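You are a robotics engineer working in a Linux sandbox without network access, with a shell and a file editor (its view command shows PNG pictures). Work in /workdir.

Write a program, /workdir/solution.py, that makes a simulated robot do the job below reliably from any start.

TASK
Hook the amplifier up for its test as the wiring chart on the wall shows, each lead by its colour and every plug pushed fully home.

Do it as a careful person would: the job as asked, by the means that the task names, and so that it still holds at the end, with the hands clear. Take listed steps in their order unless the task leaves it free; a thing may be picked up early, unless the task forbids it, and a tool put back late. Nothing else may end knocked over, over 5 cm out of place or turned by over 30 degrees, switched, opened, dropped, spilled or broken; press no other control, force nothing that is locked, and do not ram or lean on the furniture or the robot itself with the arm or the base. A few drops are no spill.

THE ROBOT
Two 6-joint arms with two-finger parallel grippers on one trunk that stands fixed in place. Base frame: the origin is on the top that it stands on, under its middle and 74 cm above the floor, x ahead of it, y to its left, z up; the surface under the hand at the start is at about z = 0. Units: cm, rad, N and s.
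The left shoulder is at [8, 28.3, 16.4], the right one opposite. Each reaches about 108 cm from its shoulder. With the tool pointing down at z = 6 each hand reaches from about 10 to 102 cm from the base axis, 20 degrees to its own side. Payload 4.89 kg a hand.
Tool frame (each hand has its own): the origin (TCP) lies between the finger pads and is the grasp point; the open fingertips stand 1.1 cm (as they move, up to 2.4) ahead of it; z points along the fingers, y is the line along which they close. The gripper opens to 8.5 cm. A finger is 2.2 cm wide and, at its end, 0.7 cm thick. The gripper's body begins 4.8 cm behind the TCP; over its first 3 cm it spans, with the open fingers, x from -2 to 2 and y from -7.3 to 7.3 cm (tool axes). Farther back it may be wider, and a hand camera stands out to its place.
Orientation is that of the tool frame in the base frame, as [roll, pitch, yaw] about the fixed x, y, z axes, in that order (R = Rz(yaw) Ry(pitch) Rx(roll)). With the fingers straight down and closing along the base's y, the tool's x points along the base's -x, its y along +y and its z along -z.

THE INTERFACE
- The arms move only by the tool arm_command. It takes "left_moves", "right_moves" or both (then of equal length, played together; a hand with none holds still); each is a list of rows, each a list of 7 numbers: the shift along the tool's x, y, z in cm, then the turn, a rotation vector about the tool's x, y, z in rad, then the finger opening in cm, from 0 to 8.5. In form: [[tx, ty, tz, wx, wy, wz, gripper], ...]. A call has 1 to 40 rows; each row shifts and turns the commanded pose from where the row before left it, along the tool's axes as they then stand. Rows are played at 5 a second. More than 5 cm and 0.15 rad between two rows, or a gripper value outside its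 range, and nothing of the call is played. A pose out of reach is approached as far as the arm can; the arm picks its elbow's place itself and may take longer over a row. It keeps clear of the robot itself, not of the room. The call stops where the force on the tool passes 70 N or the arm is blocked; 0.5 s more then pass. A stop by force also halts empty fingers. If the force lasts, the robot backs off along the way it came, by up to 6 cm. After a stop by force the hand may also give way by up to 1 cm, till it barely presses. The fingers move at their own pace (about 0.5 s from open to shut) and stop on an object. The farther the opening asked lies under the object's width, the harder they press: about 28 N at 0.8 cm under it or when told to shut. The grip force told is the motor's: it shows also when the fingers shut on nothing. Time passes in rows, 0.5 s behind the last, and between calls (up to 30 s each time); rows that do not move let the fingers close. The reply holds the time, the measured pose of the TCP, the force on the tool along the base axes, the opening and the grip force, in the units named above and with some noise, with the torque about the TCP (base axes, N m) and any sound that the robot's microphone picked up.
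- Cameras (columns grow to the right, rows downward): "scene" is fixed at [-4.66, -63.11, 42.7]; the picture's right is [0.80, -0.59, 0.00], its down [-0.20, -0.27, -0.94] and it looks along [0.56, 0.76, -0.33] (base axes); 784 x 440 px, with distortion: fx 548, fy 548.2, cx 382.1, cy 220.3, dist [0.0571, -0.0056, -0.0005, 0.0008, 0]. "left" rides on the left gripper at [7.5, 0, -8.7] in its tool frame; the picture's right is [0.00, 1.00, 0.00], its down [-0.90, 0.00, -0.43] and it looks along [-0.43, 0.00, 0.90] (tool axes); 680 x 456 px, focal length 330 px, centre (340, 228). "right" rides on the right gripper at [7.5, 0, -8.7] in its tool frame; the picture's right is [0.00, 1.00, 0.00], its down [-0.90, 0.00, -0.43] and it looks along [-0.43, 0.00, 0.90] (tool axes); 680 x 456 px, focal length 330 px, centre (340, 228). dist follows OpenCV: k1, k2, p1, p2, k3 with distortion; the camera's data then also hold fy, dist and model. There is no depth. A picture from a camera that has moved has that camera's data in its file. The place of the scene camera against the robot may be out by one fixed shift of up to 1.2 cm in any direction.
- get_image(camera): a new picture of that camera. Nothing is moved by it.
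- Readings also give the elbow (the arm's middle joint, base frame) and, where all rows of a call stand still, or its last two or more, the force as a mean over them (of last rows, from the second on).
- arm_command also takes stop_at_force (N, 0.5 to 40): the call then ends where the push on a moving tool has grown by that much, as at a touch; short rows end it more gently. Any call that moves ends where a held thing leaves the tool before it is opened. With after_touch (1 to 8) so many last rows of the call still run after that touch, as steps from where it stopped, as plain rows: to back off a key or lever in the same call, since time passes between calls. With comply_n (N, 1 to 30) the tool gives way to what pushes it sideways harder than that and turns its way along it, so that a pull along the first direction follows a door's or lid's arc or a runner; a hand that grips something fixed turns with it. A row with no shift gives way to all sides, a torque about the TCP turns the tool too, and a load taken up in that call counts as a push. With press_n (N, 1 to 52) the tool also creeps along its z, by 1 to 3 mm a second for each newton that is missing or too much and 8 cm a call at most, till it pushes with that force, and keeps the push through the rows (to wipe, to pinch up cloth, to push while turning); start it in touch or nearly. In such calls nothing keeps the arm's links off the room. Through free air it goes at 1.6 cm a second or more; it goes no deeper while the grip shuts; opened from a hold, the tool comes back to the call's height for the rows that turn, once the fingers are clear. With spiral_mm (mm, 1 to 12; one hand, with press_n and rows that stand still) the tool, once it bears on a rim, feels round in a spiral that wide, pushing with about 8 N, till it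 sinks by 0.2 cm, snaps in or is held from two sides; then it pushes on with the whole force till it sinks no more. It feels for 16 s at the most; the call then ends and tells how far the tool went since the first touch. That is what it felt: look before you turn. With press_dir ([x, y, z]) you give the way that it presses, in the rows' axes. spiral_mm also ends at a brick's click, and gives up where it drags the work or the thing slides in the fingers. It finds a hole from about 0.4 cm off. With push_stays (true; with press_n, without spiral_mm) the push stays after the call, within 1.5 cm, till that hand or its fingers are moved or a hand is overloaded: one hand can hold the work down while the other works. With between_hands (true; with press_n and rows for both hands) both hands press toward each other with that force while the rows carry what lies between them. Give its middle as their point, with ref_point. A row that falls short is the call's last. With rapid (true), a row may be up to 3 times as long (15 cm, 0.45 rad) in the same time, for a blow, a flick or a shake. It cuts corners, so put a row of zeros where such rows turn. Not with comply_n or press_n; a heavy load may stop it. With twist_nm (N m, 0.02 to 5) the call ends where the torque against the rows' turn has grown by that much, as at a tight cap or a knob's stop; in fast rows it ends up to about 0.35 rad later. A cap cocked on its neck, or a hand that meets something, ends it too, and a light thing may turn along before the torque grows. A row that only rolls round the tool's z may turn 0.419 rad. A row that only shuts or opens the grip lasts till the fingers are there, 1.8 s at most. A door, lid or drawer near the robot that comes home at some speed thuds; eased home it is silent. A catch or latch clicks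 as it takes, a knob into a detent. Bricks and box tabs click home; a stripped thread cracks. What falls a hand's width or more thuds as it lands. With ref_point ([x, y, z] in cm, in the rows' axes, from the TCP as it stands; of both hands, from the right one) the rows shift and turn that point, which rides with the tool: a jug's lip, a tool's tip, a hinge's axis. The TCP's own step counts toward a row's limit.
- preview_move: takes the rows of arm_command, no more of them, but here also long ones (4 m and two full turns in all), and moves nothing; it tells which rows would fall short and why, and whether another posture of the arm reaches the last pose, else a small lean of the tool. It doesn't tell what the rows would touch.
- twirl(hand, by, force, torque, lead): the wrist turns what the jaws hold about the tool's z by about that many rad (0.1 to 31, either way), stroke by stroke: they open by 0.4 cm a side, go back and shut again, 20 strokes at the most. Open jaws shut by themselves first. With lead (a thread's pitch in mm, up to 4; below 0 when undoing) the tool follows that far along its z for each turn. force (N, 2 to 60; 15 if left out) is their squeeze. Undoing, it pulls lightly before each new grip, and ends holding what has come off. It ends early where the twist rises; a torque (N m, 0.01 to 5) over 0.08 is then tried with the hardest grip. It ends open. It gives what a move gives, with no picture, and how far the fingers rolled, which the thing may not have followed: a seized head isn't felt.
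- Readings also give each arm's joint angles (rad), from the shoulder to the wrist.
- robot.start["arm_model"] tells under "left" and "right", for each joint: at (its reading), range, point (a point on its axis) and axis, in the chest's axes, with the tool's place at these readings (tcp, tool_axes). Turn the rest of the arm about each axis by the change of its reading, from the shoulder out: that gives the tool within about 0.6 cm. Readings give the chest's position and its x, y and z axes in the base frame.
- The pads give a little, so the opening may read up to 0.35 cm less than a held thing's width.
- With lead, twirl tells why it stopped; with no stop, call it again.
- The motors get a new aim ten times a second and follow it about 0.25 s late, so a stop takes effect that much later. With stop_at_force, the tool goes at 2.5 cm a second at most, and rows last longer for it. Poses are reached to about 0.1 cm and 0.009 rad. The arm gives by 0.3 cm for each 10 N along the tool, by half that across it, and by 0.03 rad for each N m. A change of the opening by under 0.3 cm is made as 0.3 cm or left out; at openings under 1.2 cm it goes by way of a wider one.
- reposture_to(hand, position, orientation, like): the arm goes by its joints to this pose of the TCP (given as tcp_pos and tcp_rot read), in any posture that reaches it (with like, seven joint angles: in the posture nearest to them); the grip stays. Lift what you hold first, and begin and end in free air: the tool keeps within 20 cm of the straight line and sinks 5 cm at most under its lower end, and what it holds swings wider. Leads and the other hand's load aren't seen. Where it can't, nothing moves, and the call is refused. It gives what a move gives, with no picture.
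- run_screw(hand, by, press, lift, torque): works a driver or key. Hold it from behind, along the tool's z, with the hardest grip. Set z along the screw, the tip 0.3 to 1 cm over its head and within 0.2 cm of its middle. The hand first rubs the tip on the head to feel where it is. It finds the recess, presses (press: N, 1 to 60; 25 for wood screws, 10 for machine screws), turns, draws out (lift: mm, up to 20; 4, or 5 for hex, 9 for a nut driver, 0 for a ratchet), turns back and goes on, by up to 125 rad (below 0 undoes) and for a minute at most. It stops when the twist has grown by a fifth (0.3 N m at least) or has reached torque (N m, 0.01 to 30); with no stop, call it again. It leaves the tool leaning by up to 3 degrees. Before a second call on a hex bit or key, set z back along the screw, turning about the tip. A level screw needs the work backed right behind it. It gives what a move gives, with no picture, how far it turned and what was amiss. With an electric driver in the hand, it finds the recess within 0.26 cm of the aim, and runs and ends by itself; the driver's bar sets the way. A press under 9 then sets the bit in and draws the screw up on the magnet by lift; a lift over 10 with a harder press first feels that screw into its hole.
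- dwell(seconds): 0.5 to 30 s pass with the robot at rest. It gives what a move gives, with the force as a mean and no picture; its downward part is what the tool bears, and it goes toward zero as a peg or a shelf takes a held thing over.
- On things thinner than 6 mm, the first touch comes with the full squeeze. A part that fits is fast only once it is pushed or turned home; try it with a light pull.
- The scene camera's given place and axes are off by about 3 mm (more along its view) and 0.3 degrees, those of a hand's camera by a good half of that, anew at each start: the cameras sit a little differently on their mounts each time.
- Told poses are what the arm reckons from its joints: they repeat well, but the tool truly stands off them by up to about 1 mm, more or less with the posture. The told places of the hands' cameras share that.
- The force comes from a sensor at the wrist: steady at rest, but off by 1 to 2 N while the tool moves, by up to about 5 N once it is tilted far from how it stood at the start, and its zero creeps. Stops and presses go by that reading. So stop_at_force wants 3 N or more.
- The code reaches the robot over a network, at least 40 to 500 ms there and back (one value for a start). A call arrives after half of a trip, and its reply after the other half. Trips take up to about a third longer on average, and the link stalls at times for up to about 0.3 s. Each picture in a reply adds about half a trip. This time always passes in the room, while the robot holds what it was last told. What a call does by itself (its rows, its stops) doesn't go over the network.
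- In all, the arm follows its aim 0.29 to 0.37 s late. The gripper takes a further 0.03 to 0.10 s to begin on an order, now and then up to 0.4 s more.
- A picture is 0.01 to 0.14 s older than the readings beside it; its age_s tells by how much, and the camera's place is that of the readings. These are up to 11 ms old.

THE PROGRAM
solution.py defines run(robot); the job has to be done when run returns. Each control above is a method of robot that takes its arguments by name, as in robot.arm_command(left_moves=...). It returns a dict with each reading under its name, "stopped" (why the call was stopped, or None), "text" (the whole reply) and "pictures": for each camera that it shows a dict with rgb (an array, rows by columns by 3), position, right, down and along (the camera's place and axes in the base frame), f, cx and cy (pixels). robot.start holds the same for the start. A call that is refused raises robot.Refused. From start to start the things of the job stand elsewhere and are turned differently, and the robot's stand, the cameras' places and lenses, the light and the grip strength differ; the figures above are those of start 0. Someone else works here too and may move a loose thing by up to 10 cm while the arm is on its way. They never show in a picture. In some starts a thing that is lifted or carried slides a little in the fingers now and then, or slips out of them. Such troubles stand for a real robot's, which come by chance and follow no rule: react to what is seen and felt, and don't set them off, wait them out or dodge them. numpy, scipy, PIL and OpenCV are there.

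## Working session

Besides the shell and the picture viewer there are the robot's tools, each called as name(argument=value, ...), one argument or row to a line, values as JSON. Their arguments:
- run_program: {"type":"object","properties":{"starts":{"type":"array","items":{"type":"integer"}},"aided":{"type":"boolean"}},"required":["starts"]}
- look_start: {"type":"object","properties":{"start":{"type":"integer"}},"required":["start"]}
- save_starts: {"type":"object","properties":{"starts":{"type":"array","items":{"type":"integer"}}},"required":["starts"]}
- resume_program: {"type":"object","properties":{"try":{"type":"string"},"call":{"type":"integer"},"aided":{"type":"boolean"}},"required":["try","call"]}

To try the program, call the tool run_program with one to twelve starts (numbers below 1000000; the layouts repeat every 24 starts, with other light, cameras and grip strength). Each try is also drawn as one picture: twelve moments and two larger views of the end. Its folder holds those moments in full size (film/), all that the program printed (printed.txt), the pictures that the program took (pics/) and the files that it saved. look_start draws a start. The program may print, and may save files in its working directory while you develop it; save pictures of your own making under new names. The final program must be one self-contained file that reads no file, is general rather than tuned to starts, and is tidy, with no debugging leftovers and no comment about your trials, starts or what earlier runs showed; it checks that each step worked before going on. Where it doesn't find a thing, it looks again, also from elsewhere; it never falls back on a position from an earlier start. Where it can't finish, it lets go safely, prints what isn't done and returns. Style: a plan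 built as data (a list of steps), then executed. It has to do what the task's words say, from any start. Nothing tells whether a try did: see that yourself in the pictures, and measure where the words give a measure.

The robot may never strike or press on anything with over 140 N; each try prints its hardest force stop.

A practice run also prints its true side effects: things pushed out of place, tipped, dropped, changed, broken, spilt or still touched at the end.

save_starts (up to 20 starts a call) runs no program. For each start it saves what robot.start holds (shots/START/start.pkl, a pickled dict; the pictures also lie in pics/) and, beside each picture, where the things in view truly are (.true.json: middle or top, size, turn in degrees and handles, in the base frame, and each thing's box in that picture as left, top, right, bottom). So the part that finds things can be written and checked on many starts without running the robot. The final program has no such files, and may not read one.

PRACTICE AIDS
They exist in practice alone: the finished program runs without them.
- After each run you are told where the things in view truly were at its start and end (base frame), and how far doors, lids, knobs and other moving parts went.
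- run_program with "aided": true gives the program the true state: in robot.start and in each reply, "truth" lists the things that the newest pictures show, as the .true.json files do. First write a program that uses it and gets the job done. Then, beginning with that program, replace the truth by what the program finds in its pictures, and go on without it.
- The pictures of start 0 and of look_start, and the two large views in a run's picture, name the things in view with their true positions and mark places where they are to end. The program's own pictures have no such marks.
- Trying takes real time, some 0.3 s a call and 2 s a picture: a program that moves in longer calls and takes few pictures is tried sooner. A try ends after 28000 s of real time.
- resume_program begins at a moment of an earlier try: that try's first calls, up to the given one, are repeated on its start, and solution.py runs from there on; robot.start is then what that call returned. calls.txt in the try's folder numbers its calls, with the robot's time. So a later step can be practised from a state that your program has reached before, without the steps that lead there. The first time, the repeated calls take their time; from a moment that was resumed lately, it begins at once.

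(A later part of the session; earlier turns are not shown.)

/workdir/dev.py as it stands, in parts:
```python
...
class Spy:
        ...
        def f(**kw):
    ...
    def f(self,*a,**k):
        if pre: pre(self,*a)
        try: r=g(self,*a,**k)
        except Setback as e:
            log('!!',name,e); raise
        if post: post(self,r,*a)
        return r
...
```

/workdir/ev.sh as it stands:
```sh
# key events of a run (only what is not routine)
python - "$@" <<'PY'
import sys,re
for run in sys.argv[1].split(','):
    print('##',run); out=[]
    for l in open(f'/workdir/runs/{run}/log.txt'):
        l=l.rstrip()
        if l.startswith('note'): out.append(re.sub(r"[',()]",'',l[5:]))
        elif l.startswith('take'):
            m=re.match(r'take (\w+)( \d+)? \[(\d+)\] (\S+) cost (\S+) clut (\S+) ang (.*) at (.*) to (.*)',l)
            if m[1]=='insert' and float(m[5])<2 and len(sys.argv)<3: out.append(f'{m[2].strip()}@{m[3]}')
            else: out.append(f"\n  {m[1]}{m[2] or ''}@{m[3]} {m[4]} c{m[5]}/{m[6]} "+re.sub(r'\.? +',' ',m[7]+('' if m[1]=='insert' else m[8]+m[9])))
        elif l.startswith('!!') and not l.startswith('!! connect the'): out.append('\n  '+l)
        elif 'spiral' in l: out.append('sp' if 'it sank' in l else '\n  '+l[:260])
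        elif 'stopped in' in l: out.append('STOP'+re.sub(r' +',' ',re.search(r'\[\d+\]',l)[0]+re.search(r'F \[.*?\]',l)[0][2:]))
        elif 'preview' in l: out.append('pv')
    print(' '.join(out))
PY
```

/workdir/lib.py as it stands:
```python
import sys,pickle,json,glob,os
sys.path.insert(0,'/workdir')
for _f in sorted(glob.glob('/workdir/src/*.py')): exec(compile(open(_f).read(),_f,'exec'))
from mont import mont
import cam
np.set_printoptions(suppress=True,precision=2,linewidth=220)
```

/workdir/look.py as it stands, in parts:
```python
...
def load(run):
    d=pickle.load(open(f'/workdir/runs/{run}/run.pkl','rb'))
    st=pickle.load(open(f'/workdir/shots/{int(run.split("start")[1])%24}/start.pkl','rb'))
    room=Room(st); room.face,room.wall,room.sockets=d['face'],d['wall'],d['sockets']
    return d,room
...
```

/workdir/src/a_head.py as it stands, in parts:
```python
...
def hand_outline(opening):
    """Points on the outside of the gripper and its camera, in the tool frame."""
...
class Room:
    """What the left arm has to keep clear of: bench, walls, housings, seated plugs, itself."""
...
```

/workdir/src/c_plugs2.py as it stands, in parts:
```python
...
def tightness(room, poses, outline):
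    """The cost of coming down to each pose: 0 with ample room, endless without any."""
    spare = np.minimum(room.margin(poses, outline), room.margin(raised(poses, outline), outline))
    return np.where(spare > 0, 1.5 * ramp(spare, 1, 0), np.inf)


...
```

```bash
cd /workdir; sh ev.sh 027_start119,027_start132,027_start130,027_start111,027_start116,027_start101
```

```text
## 027_start119
order black white blue red green yellow 
  aside@47 green(37.8,-0.6,-40;0.86) c1.3/0.00 [-40 5 0.][36.2 0.7][40.7 4.6] 9@61 
    [72] t=116 (40) n=5 {'press_n': 8, 'spiral_mm': 7} [44.82  1.32  6.06] F [-9.4, -1.8, 3.8] o 1.2  left_mean force: [-6.96, 0.41, 0.84] the left tool went since the first touch: [0.38, 0.23, 0.06] press 9 6@113 press 6 
  aside@175 blue(35.6,40.3,14;0.86) c0.4/0.00 [14 0 0.][33.8 39.8][36.9 38.5] 
  aside@189 blue(35.4,32.4,-6;0.86) c0.3/0.00 [-6 5 0.][33.4 32.6][35.7 34.6] 4@203 1@227 3@260 0@290 2@329 sp FISH red 351 red43.56.4-48;0.82 
  drag@374 red(33.4,12.5,-77;0.83) c2.0/1.13 [-71 0 0.][31.8 18.8][29.5 25.4] 5@385 sp 
  aside@419 yellow(44.0,-19.7,-1;0.83) c0.2/0.00 [-1 10 0.][ 41.8 -19.6][ 41.5 -21.7] 
  aside@433 yellow(44.1,-14.9,-1;0.84) c0.3/0.00 [-1 10 0.][ 41.9 -14.8][ 41.5 -12.1] 8@447 11@475 7@507 sp 10@534 sp inspect missing []
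## 027_start132
order black white blue red yellow green 
  aside@47 green(34.0,-4.3,16;0.83) c0.6/0.00 [16 5 0.][32.1 -4.9][34.7 0.2] 
  aside@62 red(30.4,10.1,-20;0.83) c2.6/0.00 [-20 0 0.][28.6 10.8][21.8 11.4] 
  aside@76 red(27.3,6.5,-11;0.82) c0.5/0.00 [-11 5 0.][25.4 6.9][29.7 4.7] 9@90 sp press 9 6@145 sp press 6 
  aside@208 blue(37.2,25.3,27;0.86) c0.6/0.00 [27 5 0.][35.4 24.4][35.7 19.1] 
  aside@222 white(37.4,43.8,-3;0.78) c3.6/0.11 [-14 0 13.][35.5 43.4][35.8 34.7] STOP[228][-0.8, -0.4, 0.1] 
  !! carry the lead slipped out of the fingers 
  !! move_aside the lead slipped out of the fingers 
  aside@236 white(37.5,43.5,-11;0.81) c3.7/0.13 [-11 0 13.][35.6 43.3][36.8 36 ] 4@251 sp 
  insert 1@276 white(37.1,48.3,58;0.80) c2.5/0.01 [69 19 0.] sp 0@310 sp 
  drag@337 blue(38.0,20.4,-61;0.79) c2.1/0.81 [-50 0 0.][34.1 26.8][29 32.9] 3@349 sp 
  drag@385 red(28.2,11.0,18;0.74) c1.0/0.99 [15 0 0.][23 9.4][17.2 7.8] 2@397 sp 5@425 sp 7@460 sp 10@484 sp 
  drag@511 green(36.7,0.1,0;0.79) c2.4/0.71 [14 0 0.][31.3 0.1][26.9 -4 ] 8@523 sp 
  insert 11@550 green(35.2,-9.5,-26;0.85) c2.9/0.03 [-26 15 0.] sp inspect missing []
## 027_start130
order green black white blue red yellow 
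  aside@47 yellow(43.7,-15.7,21;0.83) c0.4/0.00 [21 10 0.][ 41.6 -16.5][ 41.7 -20.4] 8@61 sp 11@88 sp 
  aside@125 red(43.6,18.6,-1;0.83) c0.3/0.00 [-1 5 0.][41.6 18.6][41.9 21.4] 9@139 sp press 9 6@190 press 6 
  aside@251 blue(37.5,41.1,0;0.86) c0.5/0.01 [0 5 0.][35.5 41.1][38.9 39.7] 4@266 
  !! insert something is in the fingers' way 
  !! connect something is in the fingers' way 
  insert 4@275 white(31.0,44.8,-30;0.76) c4.4/0.06 [-53 10 -4.] pv pv sp 1@304 sp 3@337 0@366 sp 2@403 sp 
  aside@426 red(42.8,14.3,-57;0.81) c1.5/0.00 [-69 0 13.][41.5 15.4][40.4 14.1] STOP[432][-0.1, 1.0, -1.1] 
  !! carry the lead slipped out of the fingers 
  !! move_aside the lead slipped out of the fingers 
  drag@440 red(43.6,17.2,-51;0.68) c1.4/0.80 [-48 0 0.][40.2 21.4][36.8 25.2] 5@451 sp 7@484 sp 10@512 sp inspect missing []
## 027_start111
order black white blue red yellow green 
  aside@47 green(31.5,-2.1,11;0.84) c0.8/0.00 [11 5 0.][29.6 -2.5][21.7 -3.1] 
  aside@62 red(35.3,13.5,-4;0.84) c1.2/0.00 [-4 -5 0.][33.6 13.7][25 18.5] 
  aside@80 black(36.3,21.4,-1;0.82) c2.9/0.95 [33 5 0.][34.7 21.3][35 23.5] 
  !! move_aside the fingers did not take a clean hold 
  insert 9@90 black(35.5,22.0,32;0.48) c2.5/0.20 [43 29 0.] 
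  !! insert the fingers did not take a clean hold 9@104 sp press 9 6@158 press 6 
  insert 4@221 white(37.7,45.4,18;0.85) c2.8/0.04 [30 15 9.] 
    [233] t=394 (27) n=5 {'press_n': 8, 'spiral_mm': 7} [39.62 22.46  7.02] F [-0.1, 1.3, 0.8] o 0.0 stopped in row 5 (left hand): the held thing left the tool; the commanded pose is now the  left_mean force: [-7.47, 0.83, 1.17] the left tool went since the firs press 4 
  drag@256 white(35.4,50.2,66;0.81) c4.0/0.02 [59 11 6.][32.2 42.9][30.7 32 ] 1@267 sp 0@300 sp 3@329 sp 
  drag@400 red(33.1,10.5,15;0.41) c3.2/2.24 [14 0 0.][22.9 8.6][13.2 6.1] 
  drag@414 red(31.2,9.5,-6;0.83) c2.1/0.93 [-20 0 0.][22.9 10.9][16.6 7.9] lost red FISH red 458 pv pv pv pv pv pv pv pv pv pv pv pv pv pv pv pv 
  !! carry the lead is caught 
  !! fish_out the lead is caught FISH red 529 STOP[551][-0.1, 0.5, -1.1] STOP[553][-0.1, 0.7, -0.7] STOP[557][-0.2, 0.4, -0.5] 
  !! carry the lead is caught 
  !! fish_out the lead is caught FISH red 582 red24.66.322;0.84 
  !! fish_out the fingers did not take a clean hold 2@620 sp lost red 
  aside@651 red(30.3,30.7,-12;0.75) c1.6/0.08 [-35 0 -4.][28.6 31.2][27.8 21.2] 5@667 sp 
  aside@703 green(30.5,-6.9,9;0.84) c0.7/0.00 [9 5 0.][28.5 -7.2][ 24.7 -12.7] 7@717 sp 10@741 sp 8@768 
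  drag@798 green(29.8,-9.8,-56;0.57) c2.5/1.26 [-48 0 0.][23.6 -1.4][13.6 3.2] 11@809 inspect missing []
## 027_start116
order black white blue red yellow green 
  aside@47 green(32.4,-2.4,-15;0.85) c0.5/0.00 [-15 5 0.][30.5 -1.9][33.9 1.4] 
  aside@61 red(30.2,12.0,2;0.83) c0.4/0.00 [2 5 0.][28.2 11.9][27.9 15.4] 9@75 
    [86] t=139 (46) n=5 {'press_n': 8, 'spiral_mm': 7} [40.   -4.07  5.98] F [-9.3, 12.6, 6.2] o 1.21  left_mean force: [-7.7, 0.06, -0.31] the left tool went since the first touch: [0.32, -0.17, -0.01] press 9 
  drag@129 black(35.1,27.6,63;0.73) c6.3/1.66 [79 0 0.][26.2 12.7][21.8 6.1] 6@140 sp press 6 
  aside@200 blue(34.0,26.2,71;0.85) c1.4/0.00 [71 5 0.][33.4 24.3][32.9 19.9] 4@214 sp 1@239 sp 
  aside@272 blue(31.5,27.3,63;0.76) c1.7/1.03 [74 5 0.][30.8 25.8][33.3 27.4] 0@287 sp 3@318 STOP[328][2.7, -6.7, -1.3] sp press 3 
  drag@391 red(31.4,19.2,20;0.83) c1.9/0.96 [ 12 -11 0.][24.8 17.1][19.9 13.6] 2@403 sp 5@428 sp 
  aside@462 green(31.3,-7.2,-19;0.85) c0.4/0.00 [-19 5 0.][29.4 -6.6][31.9 -3.9] 7@476 sp 10@500 sp 8@528 STOP[532][1.3, -1.2, 3.2] 
  !! insert something is in the fingers' way 
  !! connect something is in the fingers' way 
  drag@537 green(35.8,2.1,3;0.76) c2.6/0.90 [-15 0 0.][25.4 2.5][21.6 3.6] 
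  insert 8@548 green(32.0,2.4,-4;0.80) c3.0/0.66 [-38 15 -4.] STOP[554][3.0, 0.3, 0.4] sp 11@576 sp inspect missing []
## 027_start101
order black white blue red green yellow 
  aside@47 green(35.6,-2.5,2;0.84) c1.5/0.00 [2 5 0.][33.6 -2.6][35.8 -0.5] 9@61 sp press 9 6@114 
    [125] t=219 (41) n=5 {'press_n': 8, 'spiral_mm': 7} [39.86 13.28  6.08] F [-12.5, 5.2, 7.2] o 1.2  left_mean force: [-7.26, -0.1, -0.67] the left tool went since the first touch: [0.3, 0.16, 0.02] press 6 4@177 
  insert 1@202 white(36.5,49.2,57;0.82) c2.3/0.01 [69 19 0.] 3@236 sp FISH blue 263 blue37.240.525;0.49 STOP[276][6.1, -0.2, -5.2] STOP[278][8.5, 0.2, -5.9] STOP[280][6.5, -0.1, -7.4] STOP[282][8.4, -0.4, -8.9] STOP[284][10.5, 0.0, -12.1] STOP[286][5.7, -0.4, -8.0] 
  !! carry the lead is caught 
  !! fish_out the lead is caught FISH blue 295 blue37.240.530;0.59 STOP[305][-0.4, 0.5, 0.5] STOP[307][6.5, -0.6, -4.7] STOP[309][8.6, -0.7, -7.2] STOP[311][2.1, -1.3, -6.6] STOP[313][3.5, -1.3, -10.0] STOP[314][-4.0, 0.3, -2.8] STOP[315][-2.8, 0.2, -9.6] STOP[317][3.6, -0.5, -18.4] STOP[318][-2.1, 0.5, -17.6] 
  !! carry the lead is caught STOP[320][-2.1, -1.5, -7.8] SHED 320 
  !! fish_out the lead is caught 
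  drag@332 blue(37.3,41.5,49;0.68) c2.5/1.59 [48 0 0.][31.9 35 ][28.9 26.5] 0@344 sp 2@380 sp 5@407 sp 
  aside@439 yellow(27.6,-11.7,-28;0.82) c0.9/0.08 [-28 5 0.][ 26.1 -10.9][24.1 -5.4] 
  insert 8@453 green(37.7,-1.2,-1;0.84) c2.4/0.01 [-1 15 -4.] sp 11@480 
  drag@512 yellow(31.3,-12.1,-19;0.77) c1.3/0.64 [-25 0 0.][25.2 -9.9][18.8 -7 ] 7@523 sp 10@548 sp inspect missing [3] press 3
```

```bash
cd /workdir; sh ev.sh 027_start127,027_start104,027_start105,027_start117,027_start121,027_start126; grep -h "^gap" runs/027_start116/log.txt
```

```text
## 027_start127
order green black white blue red yellow 8@47 sp 11@74 sp 
  aside@110 red(40.5,28.4,13;0.83) c0.3/0.00 [13 5 0.][38.5 27.9][38.8 30.8] 9@124 
    [136] t=246 (38) n=5 {'press_n': 8, 'spiral_mm': 7} [44.91 11.3   5.79] F [-9.0, -2.7, 1.6] o 1.2  left_mean force: [-7.48, -0.19, -0.05] the left tool went since the first touch: [0.33, 0.22, -0.27] STOP[147][-3.9, -1.5, 2.9] SHED 147 press 9 6@169 sp press 6 
  aside@229 blue(41.0,51.5,-28;0.87) c2.0/0.00 [-28 5 0.][39.3 52.5][40.8 50.8] 4@243 sp 1@268 sp 3@300 sp 0@326 sp 2@363 sp 
  insert 5@387 red(41.2,23.6,-59;0.80) c2.1/0.00 [-59 10 9.] sp 7@420 sp 10@446 sp inspect missing []
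## 027_start104
order yellow green black white blue red 
  aside@47 red(35.7,6.5,-17;0.82) c0.9/0.00 [-17 5 0.][33.8 7.1][24.7 6.9] 7@62 sp 10@85 
    [96] t=208 (42) n=5 {'press_n': 8, 'spiral_mm': 7} [ 44.61 -13.14   5.94] F [-6.7, 7.1, -0.7] o 1.2  left_mean force: [-6.59, -0.48, -0.46] the left tool went since the first touch: [0.5, -0.27, -0.07] 8@117 11@146 
  aside@184 red(34.6,11.1,-17;0.83) c0.4/0.00 [-17 5 0.][32.6 11.6][31.7 15 ] 9@198 sp press 9 
  insert 6@254 black(46.4,22.9,37;0.75) c2.4/0.00 [37 29 0.] press 6 
  aside@313 blue(40.6,26.3,66;0.85) c0.2/0.00 [66 5 0.][39.8 24.5][39.7 27.1] 4@327 1@351 0@381 
  drag@411 blue(35.8,12.1,-85;0.84) c1.9/0.56 [-83 0 0.][35.4 17.5][34.8 22.5] 3@422 
  drag@457 red(32.8,10.0,-35;0.72) c1.0/1.07 [-35 0 0.][28.3 13.1][25.8 14.8] 2@468 sp 5@497 sp inspect missing []
## 027_start105
order black white blue red green yellow 9@50 sp press 9 6@104 sp press 6 
  aside@165 blue(37.6,34.1,-3;0.86) c0.5/0.00 [-3 5 0.][35.6 34.2][35.9 29.3] 4@179 1@203 0@236 sp 
  drag@263 blue(38.5,31.1,-58;0.75) c2.3/1.41 [-48 0 0.][34.3 37.3][32 43.9] 3@274 2@310 lost red FISH red 367 STOP[385][0.1, 1.2, -0.3] 5@396 sp press 5 
  aside@456 yellow(38.9,-11.3,-1;0.83) c0.4/0.00 [-1 5 0.][ 36.8 -11.2][ 36.9 -15.4] 8@470 11@501 7@533 sp 10@560 inspect missing []
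## 027_start117
order black white blue red green yellow 
  aside@47 green(32.9,1.1,6;0.84) c3.5/0.21 [6 5 0.][30.6 0.9][24.6 7.9] 9@62 sp press 9 6@119 
    [130] t=218 (42) n=5 {'press_n': 8, 'spiral_mm': 7} [45.06 12.93  5.84] F [-5.8, -14.3, -5.7] o 1.2  left_mean force: [-7.05, -0.34, -0.5] the left tool went since the first touch: [0.43, -0.16, -0.22] press 6 4@180 sp 1@204 sp FISH blue 246 blue42.924.2-1;0.77 
  drag@269 blue(42.7,22.3,-12;0.58) c8.4/1.56 [-9 0 0.][34.5 24.4][26.5 24.8] STOP[275][3.1, -1.1, 0.2] 0@283 STOP[290][-0.2, -0.2, -0.5] sp 3@318 sp 2@361 sp 5@388 sp 
  aside@422 yellow(37.6,-15.4,18;0.81) c0.5/0.00 [18 5 0.][ 35.7 -16.1][ 38.9 -12.4] 
  aside@437 yellow(39.3,-20.3,-4;0.75) c0.4/0.00 [-4 5 0.][ 37.3 -20.2][ 36.9 -24.4] 
  drag@451 green(34.7,10.5,25;0.83) c1.3/1.02 [8 0 0.][26.8 7.5][18.9 6.5] 8@463 11@492 7@523 sp 10@547 sp inspect missing [7] press 7
## 027_start121
order black white blue red green yellow 
  aside@47 green(37.5,7.4,-8;0.86) c0.9/0.00 [-8 5 0.][35.5 7.6][26.8 6.8] 9@62 
    [73] t=120 (43) n=5 {'press_n': 8, 'spiral_mm': 7} [44.97  5.88  6.05] F [-8.8, 9.7, 2.5] o 1.21  left_mean force: [-6.87, 0.5, -1.4] the left tool went since the first touch: [0.37, -0.21, 0.02] press 9 6@113 press 6 4@174 sp 1@199 sp 3@231 sp 0@258 2@296 sp 5@320 sp 8@354 11@382 7@414 sp 10@438 sp inspect missing []
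## 027_start126
order green black white blue red yellow 
  aside@47 yellow(37.3,-9.2,-11;0.82) c0.7/0.05 [-11 5 0.][35.4 -8.8][38.9 -7.5] 
  aside@61 yellow(36.5,-14.0,-11;0.83) c0.4/0.00 [-11 5 0.][ 34.5 -13.6][ 31.9 -16.5] 8@75 11@104 
  aside@141 red(35.1,13.6,14;0.84) c1.0/0.03 [14 5 0.][33.5 13.2][28.2 18.2] 9@156 sp press 9 6@209 sp press 6 
  aside@267 blue(39.9,42.2,9;0.86) c1.5/0.00 [9 5 0.][37.9 41.9][40.9 41.3] 4@281 sp 1@305 3@338 0@365 
  drag@403 red(35.2,14.8,15;0.84) c1.2/1.13 [7 0 0.][27.9 13.1][20 12.1] 2@414 sp 5@440 7@473 10@496 inspect missing []
gap blue -0.08000000000000018
gap white -0.0400000000000002
gap red -0.08000000000000018
gap blue -0.0400000000000002
gap white -2.220446049250313e-16
gap red -0.12000000000000016
gap black -0.08000000000000018
gap yellow -0.4
gap green -0.08000000000000018
gap black -0.0400000000000002
gap yellow -2.220446049250313e-16
gap green -0.0400000000000002
```

View /workdir/runs/027_start116/film.png

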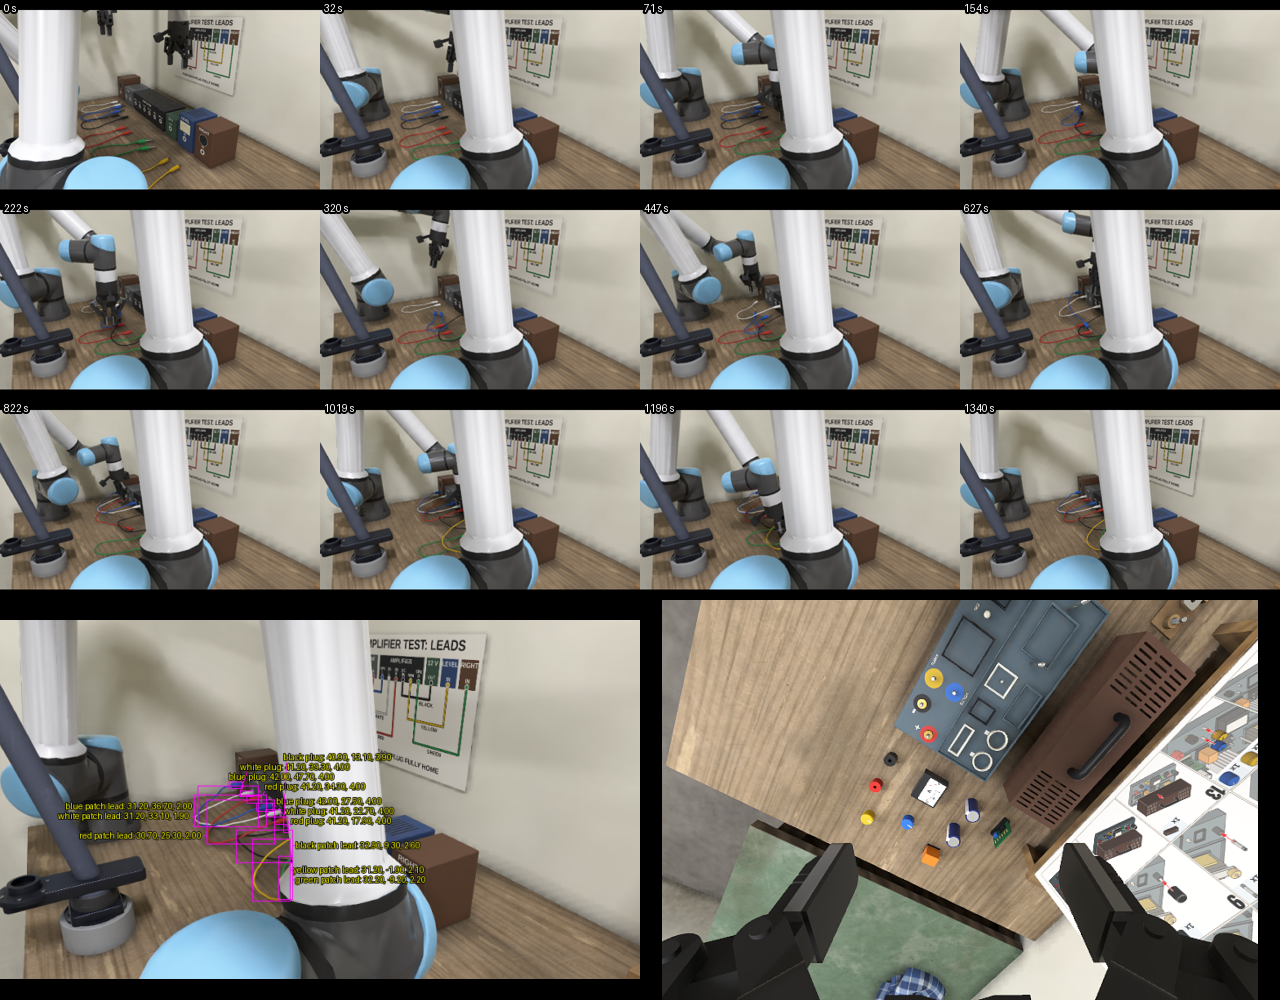

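```bash
cd /workdir; grep -h "^prof black" runs/027_start116/log.txt runs/027_start127/log.txt runs/027_start126/log.txt | cut -c1-420; sed -n '/take insert 9/,/take drag/p' runs/027_start116/log.txt | cut -c1-200 | grep -v prof
```

```text
prof black -0.28:14:10,2 0.02:11*:5,1 0.10:14:5,2 0.11:19:4,2 0.11:24:1,0 0.08:13:0,-2 tilt 0.16 0.01
prof black -0.63:0:-0,0 -0.47:0:0,0 -0.24:0:0,0 -0.06:2:-1,0 -0.06:7:0,1 -0.04:11:-0,2 -0.04:18:0,1 -0.02:24:0,2 -0.01:28:0,3 -0.01:35:1,4 -0.00:41:2,3 -0.00:45:-0,1 -0.00:53:-3,2 -0.00:51:-0,-0 -0.00:51:-0,-0 -0.02:51:-0,-1 -0.02:52:0,3 -0.02:51:-0,0 -0.01:51:-0,0 -0.01:51:0,0 -0.01:51:-0,0 -0.01:51:-0,0 -0.05:23:-0,-3 tilt 0.01 0.04
prof black -0.45:8:0,2 -0.44:12:0,3 -0.44:19:-2,1 -0.36:22:1,2 -0.34:28:0,2 -0.32:33:-1,2 -0.32:33:-1,2 -0.31:32:-2,-0 -0.32:33:2,0 -0.32:33:2,0 -0.31:32:-2,-0 -0.31:31:1,-0 -0.31:31:1,-0 -0.31:30:1,-0 -0.20:35:0,0 -0.18:34:0,1 -0.21:13:1,-5 tilt 0.16 0.03
prof black -0.70:0:0,0 -0.53:3:-0,0 -0.54:7:0,0 -0.47:12:0,-0 -0.38:14:-0,0 -0.03:11*:-1,0 -0.01:17:-0,2 -0.00:22:-1,3 0.01:26:0,3 -0.01:14:0,-0 tilt -0.00 0.01
prof black -0.28:14:-1,2 -0.28:18:-3,1 -0.25:24:-3,2 -0.11:26:-1,2 0.07:27:-2,-0 0.27:28:-3,0 0.46:28:-0,1 0.64:27:-3,-2 0.63:10:-1,-3 tilt 0.16 0.03
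prof black -0.72:0:1,0 -0.48:-0:0,0 -0.39:3:2,1 -0.36:10:1,2 -0.36:13:-0,0 -0.35:19:1,2 -0.30:25:1,2 -0.01:23*:3,2 0.02:30:2,5 0.02:10:1,-1 tilt 0.00 0.02
prof black -0.07:7:-2,1 -0.03:10:-6,0 0.01:17:-3,2 0.01:24:1,4 0.07:26:-1,2 0.04:10:-2,-3 tilt 0.15 0.03
prof black -0.73:-0:1,0 -0.49:0:0,0 -0.29:-0:2,0 -0.10:1:1,-0 0.01:3:2,1 0.04:11:2,2 0.06:14:2,1 0.06:22:3,5 0.08:28:2,4 0.09:34:1,3 0.08:37:-0,2 0.09:43:2,3 0.10:51:2,5 0.08:49:1,-0 0.09:50:-1,0 0.09:49:-1,0 0.08:49:1,0 0.08:48:1,-0 0.08:48:1,0 0.08:49:-1,0 0.08:49:-1,-0 0.08:49:-1,0 0.03:19:-0,-5 tilt 0.00 0.03
prof black -0.44:6:-0,1 -0.43:9:-0,2 -0.39:14:0,0 -0.10:12:-0,0 0.07:14*:1,1 0.08:19:-1,-1 0.08:25:3,0 0.06:8:-0,-3 tilt 0.16 0.02
prof black -0.60:-0:1,0 -0.46:-0:1,-0 -0.23:-1:1,-0 -0.12:0:2,-1 0.00:4:2,0 0.02:10:1,2 0.04:16:1,2 0.04:19:2,2 0.04:26:2,0 0.05:32:2,3 0.06:40:0,2 0.06:42:2,2 0.06:50:3,3 0.06:50:-0,1 0.06:50:-0,1 0.05:50:-0,-1 0.05:50:-0,-2 0.05:51:-0,1 0.05:51:0,1 0.05:49:2,-2 0.04:51:-0,1 0.04:49:1,-2 0.01:22:-1,-4 tilt -0.00 0.03
prof black -0.41:7:1,1 -0.41:11:-2,-0 -0.41:16:-1,1 -0.36:23:-1,3 -0.27:28:0,1 -0.23:30:1,2 -0.23:30:1,1 -0.23:30:0,-0 -0.23:29:1,-0 -0.23:30:1,-1 -0.23:30:0,-0 -0.23:30:1,-1 -0.22:30:1,2 -0.22:30:1,-0 -0.21:30:0,0 -0.24:12:0,-2 tilt 0.15 0.03
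prof black -0.75:-0:-0,-0 -0.60:0:1,0 -0.42:3:-0,0 -0.40:9:2,1 -0.36:14:-1,2 -0.34:19:1,2 -0.33:22:1,1 -0.34:30:0,2 -0.03:28*:-0,4 -0.01:33:3,3 -0.03:13:1,-1 tilt -0.00 0.02
take insert 9 [75] black(35.3,21.5,4;0.80) cost 0.3 clut 0.00 ang [ 4. 10.  0.] at [33.1 21.3] to [40.3 -3.9]
  [78] t=98 (2) n=4  [33.11 21.37  9.08] F [-0.2, 0.4, 0.3] o 2.32 
  [79] t=102 (2) n=13 {'stop_at_force': 8} [33.12 21.29  2.56] F [-0.1, 0.6, 0.4] o 2.32 
  [80] t=103 (3) n=1  [33.09 21.29  2.59] F [-0.3, 0.4, -0.2] o 1.21  left_mean force: [-0.86, 0.76, 1.75]
  [81] t=106 (9) n=4 {'stop_at_force': 9.0} [33.05 21.28  9.12] F [-0.5, 0.6, -0.7] o 1.21 
  [83] t=118 (41) n=7 {'stop_at_force': 9.0} [38.75 -3.87  9.07] F [-0.3, 1.2, 0.0] o 1.21 
  [84] t=120 (6) n=4 {'stop_at_force': 9.0} [38.77 -3.87  6.01] F [-0.6, 0.8, 0.4] o 1.21 
  [85] t=122 (7) n=10 {'press_n': 7} [39.68 -3.92  5.98] F [-5.8, -0.6, 0.9] o 1.21  left_mean force: [-3.13, -0.33, 0.03]
  [86] t=139 (46) n=5 {'press_n': 8, 'spiral_mm': 7} [40.   -4.07  5.98] F [-9.3, 12.6, 6.2] o 1.21  left_mean force: [-7.7, 0.06, -0.31] the left tool went since the first touch: [0.32, -0.17, -0.01]
  [87] t=140 (2) n=1  [40.02 -4.    5.98] F [-14.0, 10.1, 2.2] o 1.21 
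  [88] t=141 (2) n=1  [40.32 -3.94  6.  ] F [-10.8, 4.9, 0.9] o 1.21  heard: snap
  [89] t=142 (2) n=1  [40.4  -3.91  5.98] F [-13.5, 5.4, 1.6] o 1.21 
  [90] t=143 (1) n=1  [40.41 -3.91  5.98] F [-19.4, 4.1, 2.3] o 1.21 
  [91] t=144 (2) n=1  [40.41 -3.89  5.99] F [-24.3, 0.7, 0.1] o 1.21 
  [92] t=145 (2) n=1  [40.38 -3.89  5.96] F [-13.4, 0.2, -2.1] o 1.21 
  [93] t=146 (2) n=1  [40.38 -3.89  5.96] F [-0.9, 0.7, -0.1] o 2.36  left_mean force: [-0.95, 0.47, 0.12]
  [94] t=148 (2) n=2 {'stop_at_force': 6} [40.73 -3.95  9.25] F [-0.5, 0.7, -0.1] o 2.36 
note press 9
  [96] t=151 (1) n=2 {'stop_at_force': 12.0} [37.52 -3.89  8.92] F [0.1, -0.1, 0.0] o 2.36 
  [97] t=153 (2) n=8 {'stop_at_force': 6} [37.67 -3.88  5.42] F [0.0, -0.1, 0.9] o 2.36 
  [98] t=154 (2) n=1  [37.67 -3.88  5.41] F [0.1, 0.0, 0.3] o 0.92  left_mean force: [-0.02, 0.01, 0.62]
  [99] t=155 (3) n=1  [37.86 -3.9   5.41] F [-0.4, -0.2, 0.0] o 0.92 
  [100] t=156 (2) n=1  [38.02 -3.86  5.4 ] F [-0.4, 0.0, 0.2] o 0.92 
  [101] t=157 (1) n=1  [38.25 -3.85  5.41] F [-0.5, 0.0, 0.1] o 0.92 
  [102] t=158 (1) n=1  [38.43 -3.88  5.38] F [-1.6, -0.8, 0.3] o 0.92 
  [103] t=159 (1) n=1  [38.43 -3.88  5.37] F [-7.3, 0.2, 1.0] o 0.92 
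  [104] t=160 (1) n=1  [38.45 -3.89  5.37] F [-11.4, -0.2, 1.7] o 0.92 
  [105] t=161 (1) n=1  [38.45 -3.89  5.37] F [-17.8, 0.3, 0.9] o 0.92 
  [106] t=162 (2) n=1  [38.47 -3.9   5.38] F [-24.0, 0.5, 2.4] o 0.92 
  [107] t=163 (2) n=1  [38.48 -3.9   5.4 ] F [-28.5, 0.1, 2.9] o 0.92 
  [108] t=164 (2) n=1  [38.48 -3.9   5.41] F [-35.0, 0.9, 4.2] o 0.92 
  [109] t=165 (1) n=1  [38.49 -3.88  5.42] F [-41.3, 1.6, 3.1] o 0.92 
  [110] t=166 (1) n=1  [38.49 -3.88  5.42] F [-44.7, -0.1, 1.0] o 0.92 
  [111] t=167 (1) n=1  [38.49 -3.87  5.42] F [-52.7, -2.7, 2.1] o 0.92 
  [112] t=168 (1) n=1  [38.49 -3.87  5.42] F [-50.9, -0.4, -0.1] o 0.92 
  [113] t=169 (2) n=1  [38.49 -3.87  5.42] F [-50.6, -0.3, -0.2] o 0.92 
  [114] t=170 (2) n=1  [38.47 -3.87  5.4 ] F [-50.9, -0.3, -0.9] o 0.92 
  [115] t=171 (1) n=1  [38.47 -3.88  5.41] F [-51.6, 0.1, 2.6] o 0.92 
  [116] t=172 (1) n=1  [38.47 -3.87  5.41] F [-50.8, -0.1, 0.1] o 0.92 
  [117] t=173 (2) n=1  [38.48 -3.88  5.41] F [-50.7, -0.1, 0.2] o 0.92 
  [118] t=174 (1) n=1  [38.48 -3.88  5.41] F [-50.6, 0.0, 0.0] o 0.92 
  [119] t=175 (1) n=1  [38.48 -3.88  5.41] F [-50.8, -0.3, 0.1] o 0.92 
  [120] t=176 (1) n=1  [38.48 -3.88  5.41] F [-50.7, -0.4, 0.0] o 0.92 
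  [121] t=177 (2) n=1  [38.44 -3.89  5.37] F [-23.2, -0.3, -3.0] o 0.92 
  [122] t=179 (3) n=1  [38.41 -3.89  5.37] F [-0.1, -0.1, 0.1] o 2.32  left_mean force: [-0.36, -0.18, 0.12]
  [123] t=181 (2) n=2 {'stop_at_force': 6} [39.13 -3.85  9.28] F [-0.2, 0.3, -0.2] o 2.32 
  [125] t=194 (10) n=8 {'stop_at_force': 12.0} [34.29 25.58 16.1 ] F [0.4, -0.5, -0.3] o 2.32 
  [126] pic
loose blue(35.0,30.0,63;0.83) blue(35.4,34.5,50;0.82) black(35.1,27.5,63;0.74) red(30.9,15.1,5;0.71)
  [128] t=198 (2) n=2 {'stop_at_force': 12.0} [39.17 24.01 16.09] F [-0.3, -0.7, -0.3] o 2.32 
  [129] pic
loose blue(35.0,30.0,63;0.84) blue(35.5,34.4,50;0.83) black(35.1,27.6,63;0.73) white(38.1,37.6,-1;0.85) red(30.8,15.1,6;0.70)
take drag [129] black(35.1,27.6,63;0.73) cost 6.3 clut 1.66 ang [79.  0.  0.] at [26.2 12.7] to [21.8  6.1]
```

```bash
cd /workdir; sed -n '/FISH red 458/,/FISH red 582/p' runs/027_start111/log.txt | cut -c1-230 | grep -v "pic$" | head -90
```

```text
note FISH red 458 
  [460] t=950 (3) n=3 {'stop_at_force': 12.0} [35.07 35.58 23.82] F [-0.5, 0.8, 0.1] o 1.52 
loose 
  [463] t=961 (6) n=6 {'stop_at_force': 12.0} [35.04 12.05 24.22] F [0.1, 0.6, -0.3] o 1.52 
loose green(24.5,-2.2,10;0.84) green(30.4,-6.8,9;0.83)
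  [466] t=973 (7) n=7 {'stop_at_force': 12.0} [ 35.   -15.2   24.06] F [0.2, 0.5, 0.0] o 1.52 
loose green(24.5,-2.1,11;0.87) green(30.5,-6.8,10;0.85) yellow(34.7,-19.2,33;0.79) yellow(31.9,-15.2,35;0.75)
  [469] t=984 (7) n=7 {'stop_at_force': 12.0} [24.32  5.77 16.14] F [0.0, -0.1, 0.4] o 1.52 
loose green(24.6,-2.1,11;0.86)
  [473] t=990 (3) n=3 {'stop_at_force': 12.0} [18.24  5.66  8.99] F [0.3, 0.8, 0.3] o 1.84 
  [474] t=993 (3) n=13 {'stop_at_force': 8} [18.28  5.71  2.51] F [-0.2, 0.6, 0.4] o 1.84 
  [475] t=994 (2) n=1  [18.28  5.71  2.51] F [-0.1, 0.6, 0.1] o 0.32  left_mean force: [-0.17, 0.63, 0.2]
  [476] t=997 (9) n=4 {'stop_at_force': 13.5} [18.23  5.74  8.89] F [-0.3, 0.6, -0.6] o 0.32 
  [477] preview left hand would fall short: row 2 (row 2: the arm would meet the robot's body; short by 4.8 cm and 0.0 rad; no clear posture reaches the last pose from here; it
  [478] preview left hand would fall short: row 2 (row 2: the arm would meet the robot's body; short by 4.8 cm and 0.0 rad; no clear posture reaches the last pose from here; it
  [479] preview left hand would fall short: row 2 (row 2: the arm would meet the robot's body; short by 4.9 cm and 0.017 rad; no clear posture reaches the last pose from here; 
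  [480] preview left hand would fall short: row 1, 2 (row 1: the arm would meet the robot's body; short by 0.7 cm and 0.017 rad; no clear posture reaches the last pose from her
  [481] preview left hand would fall short: row 2 (row 2: the arm would meet the robot's body; short by 4.8 cm and 0.175 rad; no clear posture reaches the last pose from here; 
  [482] preview left hand would fall short: row 2 (row 2: the arm would meet the robot's body; short by 4.7 cm and 0.122 rad; no clear posture reaches the last pose from here; 
  [483] t=1002 (9) n=4 {'stop_at_force': 15.5} [18.22  5.74 15.96] F [0.2, 0.4, -0.6] o 0.32 
  [484] preview left hand would fall short: row 2 (row 2: the arm would meet the robot's body; short by 4.0 cm and 0.017 rad; no clear posture reaches the last pose from here; 
  [485] preview left hand would fall short: row 3 (row 3: the arm would meet the robot's body; short by 3.3 cm and 0.035 rad; no clear posture reaches the last pose from here; 
  [486] preview left hand would fall short: row 2 (row 2: the arm would meet the robot's body; short by 4.9 cm and 0.105 rad; no clear posture reaches the last pose from here; 
  [487] preview left hand would fall short: row 2 (row 2: the arm would meet the robot's body; short by 2.4 cm and 0.087 rad; no clear posture reaches the last pose from here; 
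  [488] preview left hand would fall short: row 4 (row 4: the arm would meet the robot's body; short by 1.9 cm and 0.244 rad; no clear posture reaches the last pose from here; 
  [489] t=1003 (2) n=1 {'stop_at_force': 17.5} [18.23  5.73 15.96] F [0.3, 0.4, -0.6] o 0.32  left_mean force: [0.03, 0.46, -0.75]
  [490] preview left hand would fall short: row 2 (row 2: the arm would meet the robot's body; short by 4.8 cm and 0.07 rad; no clear posture reaches the last pose from here; i
  [491] preview left hand would fall short: row 1, 2 (row 1: the arm would meet the robot's body; short by 1.9 cm and 0.017 rad; no clear posture reaches the last pose from her
  [492] preview left hand would fall short: row 2 (row 2: the arm would meet the robot's body; short by 6.2 cm and 0.14 rad; no clear posture reaches the last pose from here; i
  [493] preview left hand would fall short: row 2 (row 2: the arm would meet the robot's body; short by 2.7 cm and 0.087 rad; no clear posture reaches the last pose from here; 
  [494] preview left hand would fall short: row 4 (row 4: the arm would meet the robot's body; short by 2.3 cm and 0.314 rad; no clear posture reaches the last pose from here; 
!! carry the lead is caught
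  [495] t=1004 (2) n=1  [18.22  5.73 15.96] F [0.3, 0.2, -0.7] o 1.52  left_mean force: [0.04, 0.51, -0.6] heard: thud
  [496] t=1005 (1) n=1 {'stop_at_force': 6} [18.22  5.73 15.96] F [0.1, 0.6, -0.5] o 1.52  left_mean force: [0.01, 0.49, -0.54]
!! fish_out the lead is caught
!! connect the lead is caught
== connect red after call 496
  [498] t=1014 (6) n=5 {'stop_at_force': 12.0} [35.12 11.98 24.05] F [-0.5, 0.2, -0.2] o 1.52 
loose green(30.4,-6.9,8;0.85) green(24.4,-2.1,10;0.84)
  [501] t=1026 (8) n=7 {'stop_at_force': 12.0} [ 35.   -15.14  24.16] F [-0.3, 1.1, 0.0] o 1.52 
loose green(24.5,-2.2,11;0.87) green(30.5,-6.8,10;0.84) red(25.2,6.4,25;0.63) yellow(34.6,-19.2,33;0.78) yellow(31.9,-15.3,35;0.76)
  [504] t=1048 (14) n=13 {'stop_at_force': 12.0} [35.18 35.64 23.99] F [-0.3, 0.2, -0.1] o 1.52 
loose 
  [507] t=1053 (4) n=4 {'stop_at_force': 12.0} [25.82 39.01 18.08] F [0.1, 0.6, 0.1] o 1.52 
loose 
  [510] t=1062 (6) n=6 {'stop_at_force': 12.0} [25.8  20.02 18.06] F [0.2, 0.8, 0.0] o 1.52 
loose 
  [513] t=1073 (7) n=7 {'stop_at_force': 12.0} [26.01 -4.08 18.08] F [0.1, 1.0, -0.2] o 1.52 
loose green(24.6,-2.1,11;0.84)
  [516] t=1083 (6) n=6 {'stop_at_force': 12.0} [ 26.02 -26.55  18.14] F [0.0, 1.1, -0.3] o 1.52 
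loose 
  [519] t=1092 (5) n=5 {'stop_at_force': 12.0} [ 40.   -15.93  14.9 ] F [-0.2, 0.6, -0.5] o 1.52 
loose yellow(34.6,-19.2,34;0.82) yellow(31.9,-15.2,35;0.71)
  [522] t=1100 (6) n=6 {'stop_at_force': 12.0} [41.99  3.3  14.13] F [-0.1, 0.1, -0.2] o 1.52 
loose 
  [525] t=1109 (6) n=5 {'stop_at_force': 12.0} [42.02 22.53 14.04] F [-0.3, 0.1, 0.2] o 1.52 
loose 
  [528] t=1116 (5) n=4 {'stop_at_force': 12.0} [41.24 37.95 13.94] F [-0.4, 0.0, -0.1] o 1.52 
loose 
note FISH red 529 
  [531] t=1122 (4) n=3 {'stop_at_force': 12.0} [34.98 35.62 23.84] F [-0.4, 0.7, -0.2] o 1.52 
loose 
  [534] t=1133 (7) n=6 {'stop_at_force': 12.0} [35.08 11.95 24.12] F [-0.1, 1.0, -0.3] o 1.52 
loose green(24.4,-2.2,10;0.85) green(30.4,-6.8,9;0.83)
  [537] t=1145 (8) n=7 {'stop_at_force': 12.0} [ 35.07 -15.2   24.13] F [0.4, 0.6, 0.0] o 1.52 
loose green(24.5,-2.1,11;0.87) green(30.4,-6.8,10;0.84) yellow(34.7,-19.2,33;0.78) yellow(31.9,-15.2,35;0.77)
  [540] t=1156 (7) n=7 {'stop_at_force': 12.0} [25.72  7.08 16.05] F [0.2, 0.2, 0.1] o 1.52 
loose green(24.6,-2.1,11;0.87)
  [544] t=1162 (3) n=3 {'stop_at_force': 12.0} [19.42  6.96  8.95] F [0.3, 0.2, 0.3] o 1.92 
  [545] t=1165 (3) n=13 {'stop_at_force': 8} [19.48  6.93  2.47] F [0.2, 0.8, 0.0] o 1.92 
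  [546] t=1166 (2) n=1  [19.48  6.93  2.47] F [0.1, 0.8, 0.1] o 0.32  left_mean force: [0.16, 0.72, 0.08]
  [547] t=1170 (10) n=4 {'stop_at_force': 15.0} [19.43  6.98  8.92] F [0.1, 1.2, -0.9] o 0.32 
  [549] t=1176 (16) n=4 {'stop_at_force': 15.0} [4.43 4.96 8.85] F [0.5, 0.8, 0.0] o 0.32 
  [550] t=1178 (4) n=5 {'stop_at_force': 15.0} [4.43 5.01 7.18] F [0.1, 0.9, 0.1] o 0.32 
  [551] t=1180 (6) n=5 {'stop_at_force': 17.0} [ 4.4   5.16 10.69] F [-0.1, 0.5, -1.1] o 0.32 stopped in row 3 (left hand): the arm was blocked (forearm on something outside); the comm
  [553] t=1182 (4) n=2 {'stop_at_force': 17.0} [ 4.43  5.19 10.87] F [-0.1, 0.7, -0.7] o 0.32 stopped in row 1 (left hand): the arm was blocked (forearm on something outside); the comm
  [554] t=1183 (2) n=1 {'stop_at_force': 6} [ 4.43  5.18 10.88] F [-0.3, 0.8, -0.6] o 0.32  left_mean force: [-0.21, 0.8, -0.76]
  [555] t=1184 (2) n=1 {'stop_at_force': 19.0} [ 4.44  5.19 10.9 ] F [-0.2, 0.7, -0.6] o 0.32 
  [557] t=1185 (3) n=1 {'stop_at_force': 19.0} [ 4.44  5.04 10.76] F [-0.2, 0.4, -0.5] o 0.32 stopped in row 1 (left hand): the arm was blocked (forearm on something outside); the comm
  [558] t=1186 (2) n=1 {'stop_at_force': 6} [ 4.44  5.03 10.77] F [0.0, 0.7, -0.4] o 0.32  left_mean force: [-0.03, 0.53, -0.51]
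  [559] t=1188 (6) n=7 {'stop_at_force': 19.0} [4.46 5.01 7.08] F [0.2, 1.1, 0.1] o 0.32 
!! carry the lead is caught
  [560] t=1189 (2) n=1  [4.46 5.   7.08] F [0.1, 0.5, 0.2] o 1.52  left_mean force: [0.07, 0.68, 0.24]
  [561] t=1191 (1) n=1 {'stop_at_force': 6} [4.45 5.05 9.01] F [-0.1, 1.1, -0.8] o 1.52 
!! fish_out the lead is caught
!! connect the lead is caught
== connect red after call 561
  [563] t=1206 (10) n=10 {'stop_at_force': 12.0} [35.05 11.94 24.15] F [0.0, 0.4, 0.1] o 1.52 
loose green(24.5,-2.2,10;0.84) green(30.4,-6.8,9;0.83) red(24.5,6.2,21;0.82)
  [566] t=1218 (8) n=7 {'stop_at_force': 12.0} [ 34.98 -15.23  24.  ] F [-0.1, 0.6, 0.0] o 1.52 
```

```bash
cd /workdir; cat src/*.py > /tmp/final.py; cd /tmp; python - <<'E'
import pickle, numpy as np, scipy, cv2, final as f
print(scipy.__version__, np.__version__, cv2.__version__)
st=pickle.load(open('/workdir/shots/0/start.pkl','rb'))
room=f.Room(st); room.face=47.5; room.wall=65
try: print(f.tightness(room,np.zeros((0,6)),f.hand_outline(2.0)))
except Exception as e: print('ERR',repr(e))
E
awk 'length>120' /tmp/final.py; awk 'length>110' /tmp/final.py | wc -l; wc -l /tmp/final.py
python - <<'E'
import ast,re
src=open('/tmp/final.py').read(); t=ast.parse(src)
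names=set()
for n in ast.walk(t):
    if isinstance(n,(ast.FunctionDef,ast.ClassDef)): names.add(n.name)
    elif isinstance(n,ast.Name) and isinstance(n.ctx,ast.Store): names.add(n.id)
    elif isinstance(n,ast.alias): names.add(n.asname or n.name)
    elif isinstance(n,ast.Attribute) and isinstance(n.ctx,ast.Store): names.add(n.attr)
print([n for n in names if len(re.findall(r'\b'+re.escape(n)+r'\b',src))<2])
for fn in ast.walk(t):
    if isinstance(fn,ast.FunctionDef):
        st={n.id for n in ast.walk(fn) if isinstance(n,ast.Name) and isinstance(n.ctx,ast.Store)}|{a.arg for a in fn.args.args}
        ld={n.id for n in ast.walk(fn) if isinstance(n,ast.Name) and isinstance(n.ctx,ast.Load)}
        if st-ld-{'_'}: print(fn.name,st-ld-{'_'})
E
```

```text
1.16.1 2.3.5 4.12.0
[]
25
1376 /tmp/final.py
['run']
```

```bash
cd /workdir; cat look.py | head -40; cat res.py; grep -c "" runs/027_start111/calls.txt; grep -n -E "^ *(549|551|553) " runs/027_start111/calls.txt | cut -c1-200; python look.py 027_start111:399,413,428,501,513,540,563,581 -c 3 -s 0.75; grep -l "was blocked" runs/*/log.txt; grep -c thud runs/02[127]*/log.txt | grep -v ":0"
```

```text
# usage: look.py RUN:call,call RUN:call ... [-c cols] [-s scale]  -> flat views of the pictures before these calls, with detections
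exec(open("/workdir/lib.py").read())
def load(run):
    d=pickle.load(open(f'/workdir/runs/{run}/run.pkl','rb'))
    st=pickle.load(open(f'/workdir/shots/{int(run.split("start")[1])%24}/start.pkl','rb'))
    room=Room(st); room.face,room.wall,room.sockets=d['face'],d['wall'],d['sockets']
    return d,room
def pic(d,c): return d['log'][c] if c<0 else [e for e in d['log'] if e[0]<=c][-1]
if __name__=='__main__':
  a=sys.argv[1:]; cols=int(a[a.index('-c')+1]) if '-c' in a else 3; sc=float(a[a.index('-s')+1]) if '-s' in a else 1
  ims=[]
  for arg in a:
    if ':' not in arg: continue
    run,calls=arg.split(':'); d,room=load(run)
    for c in calls.split(','):
        n,p,_=pic(d,int(c)); v=View(p,d['mount'])
        im=np.ascontiguousarray(p['rgb'][:290,:,::-1]); im=np.clip(im*(110/np.median(im[:200])),0,255).astype(np.uint8)
        if '-d' in a:
            b=BenchMap(v,room)
            for col in PLUGS:
                for q in b.plugs(col):
                    print(n,col,q.front[:2],'%.0f %.2f'%(np.degrees(q.heading),q.score),b.shows(q))
        if '-w' not in a: im=im[:,120:560]
        im=cv2.rotate(np.ascontiguousarray(im),cv2.ROTATE_180)
        cv2.putText(im,f"{run[9:]}:{n} eye {v.eye[0]:.0f},{v.eye[1]:.0f},{v.eye[2]:.0f}",(4,14),0,0.5,(0,255,255),1); ims.append(im)
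  mont(ims,cols,'v/t.png',sc)

CH=['blue','white','red','blue','white','red','black','yellow','green','black','yellow','green']
def resumed(robot,run,seated):
    d=pickle.load(open(f'/workdir/runs/{run}/run.pkl','rb'))
    st=pickle.load(open(f'/workdir/shots/{int(run.split("start")[1])%24}/start.pkl','rb'))
    for k in ('arm_model','chest position'): robot.start.setdefault(k,st[k])
    r=Spy(robot); job=Job(r); job.mount=d['mount']; room=job.room
    room.face,room.wall,room.sockets=d['face'],d['wall'],d['sockets']; job.chart=CH
    room.seated={i:CH[i] for i in seated}; job.hand.grip=round(job.hand.opening,1); job.order=list(PLUGS)
    return job
859
549:549 1176.4 s arm_command
551:551 1180.5 s arm_command
553:553 1181.8 s arm_command
runs/021_start63/log.txt
runs/026_start106/log.txt
runs/027_start111/log.txt
runs/027_start117/log.txt
runs/027_start111/log.txt:1
```

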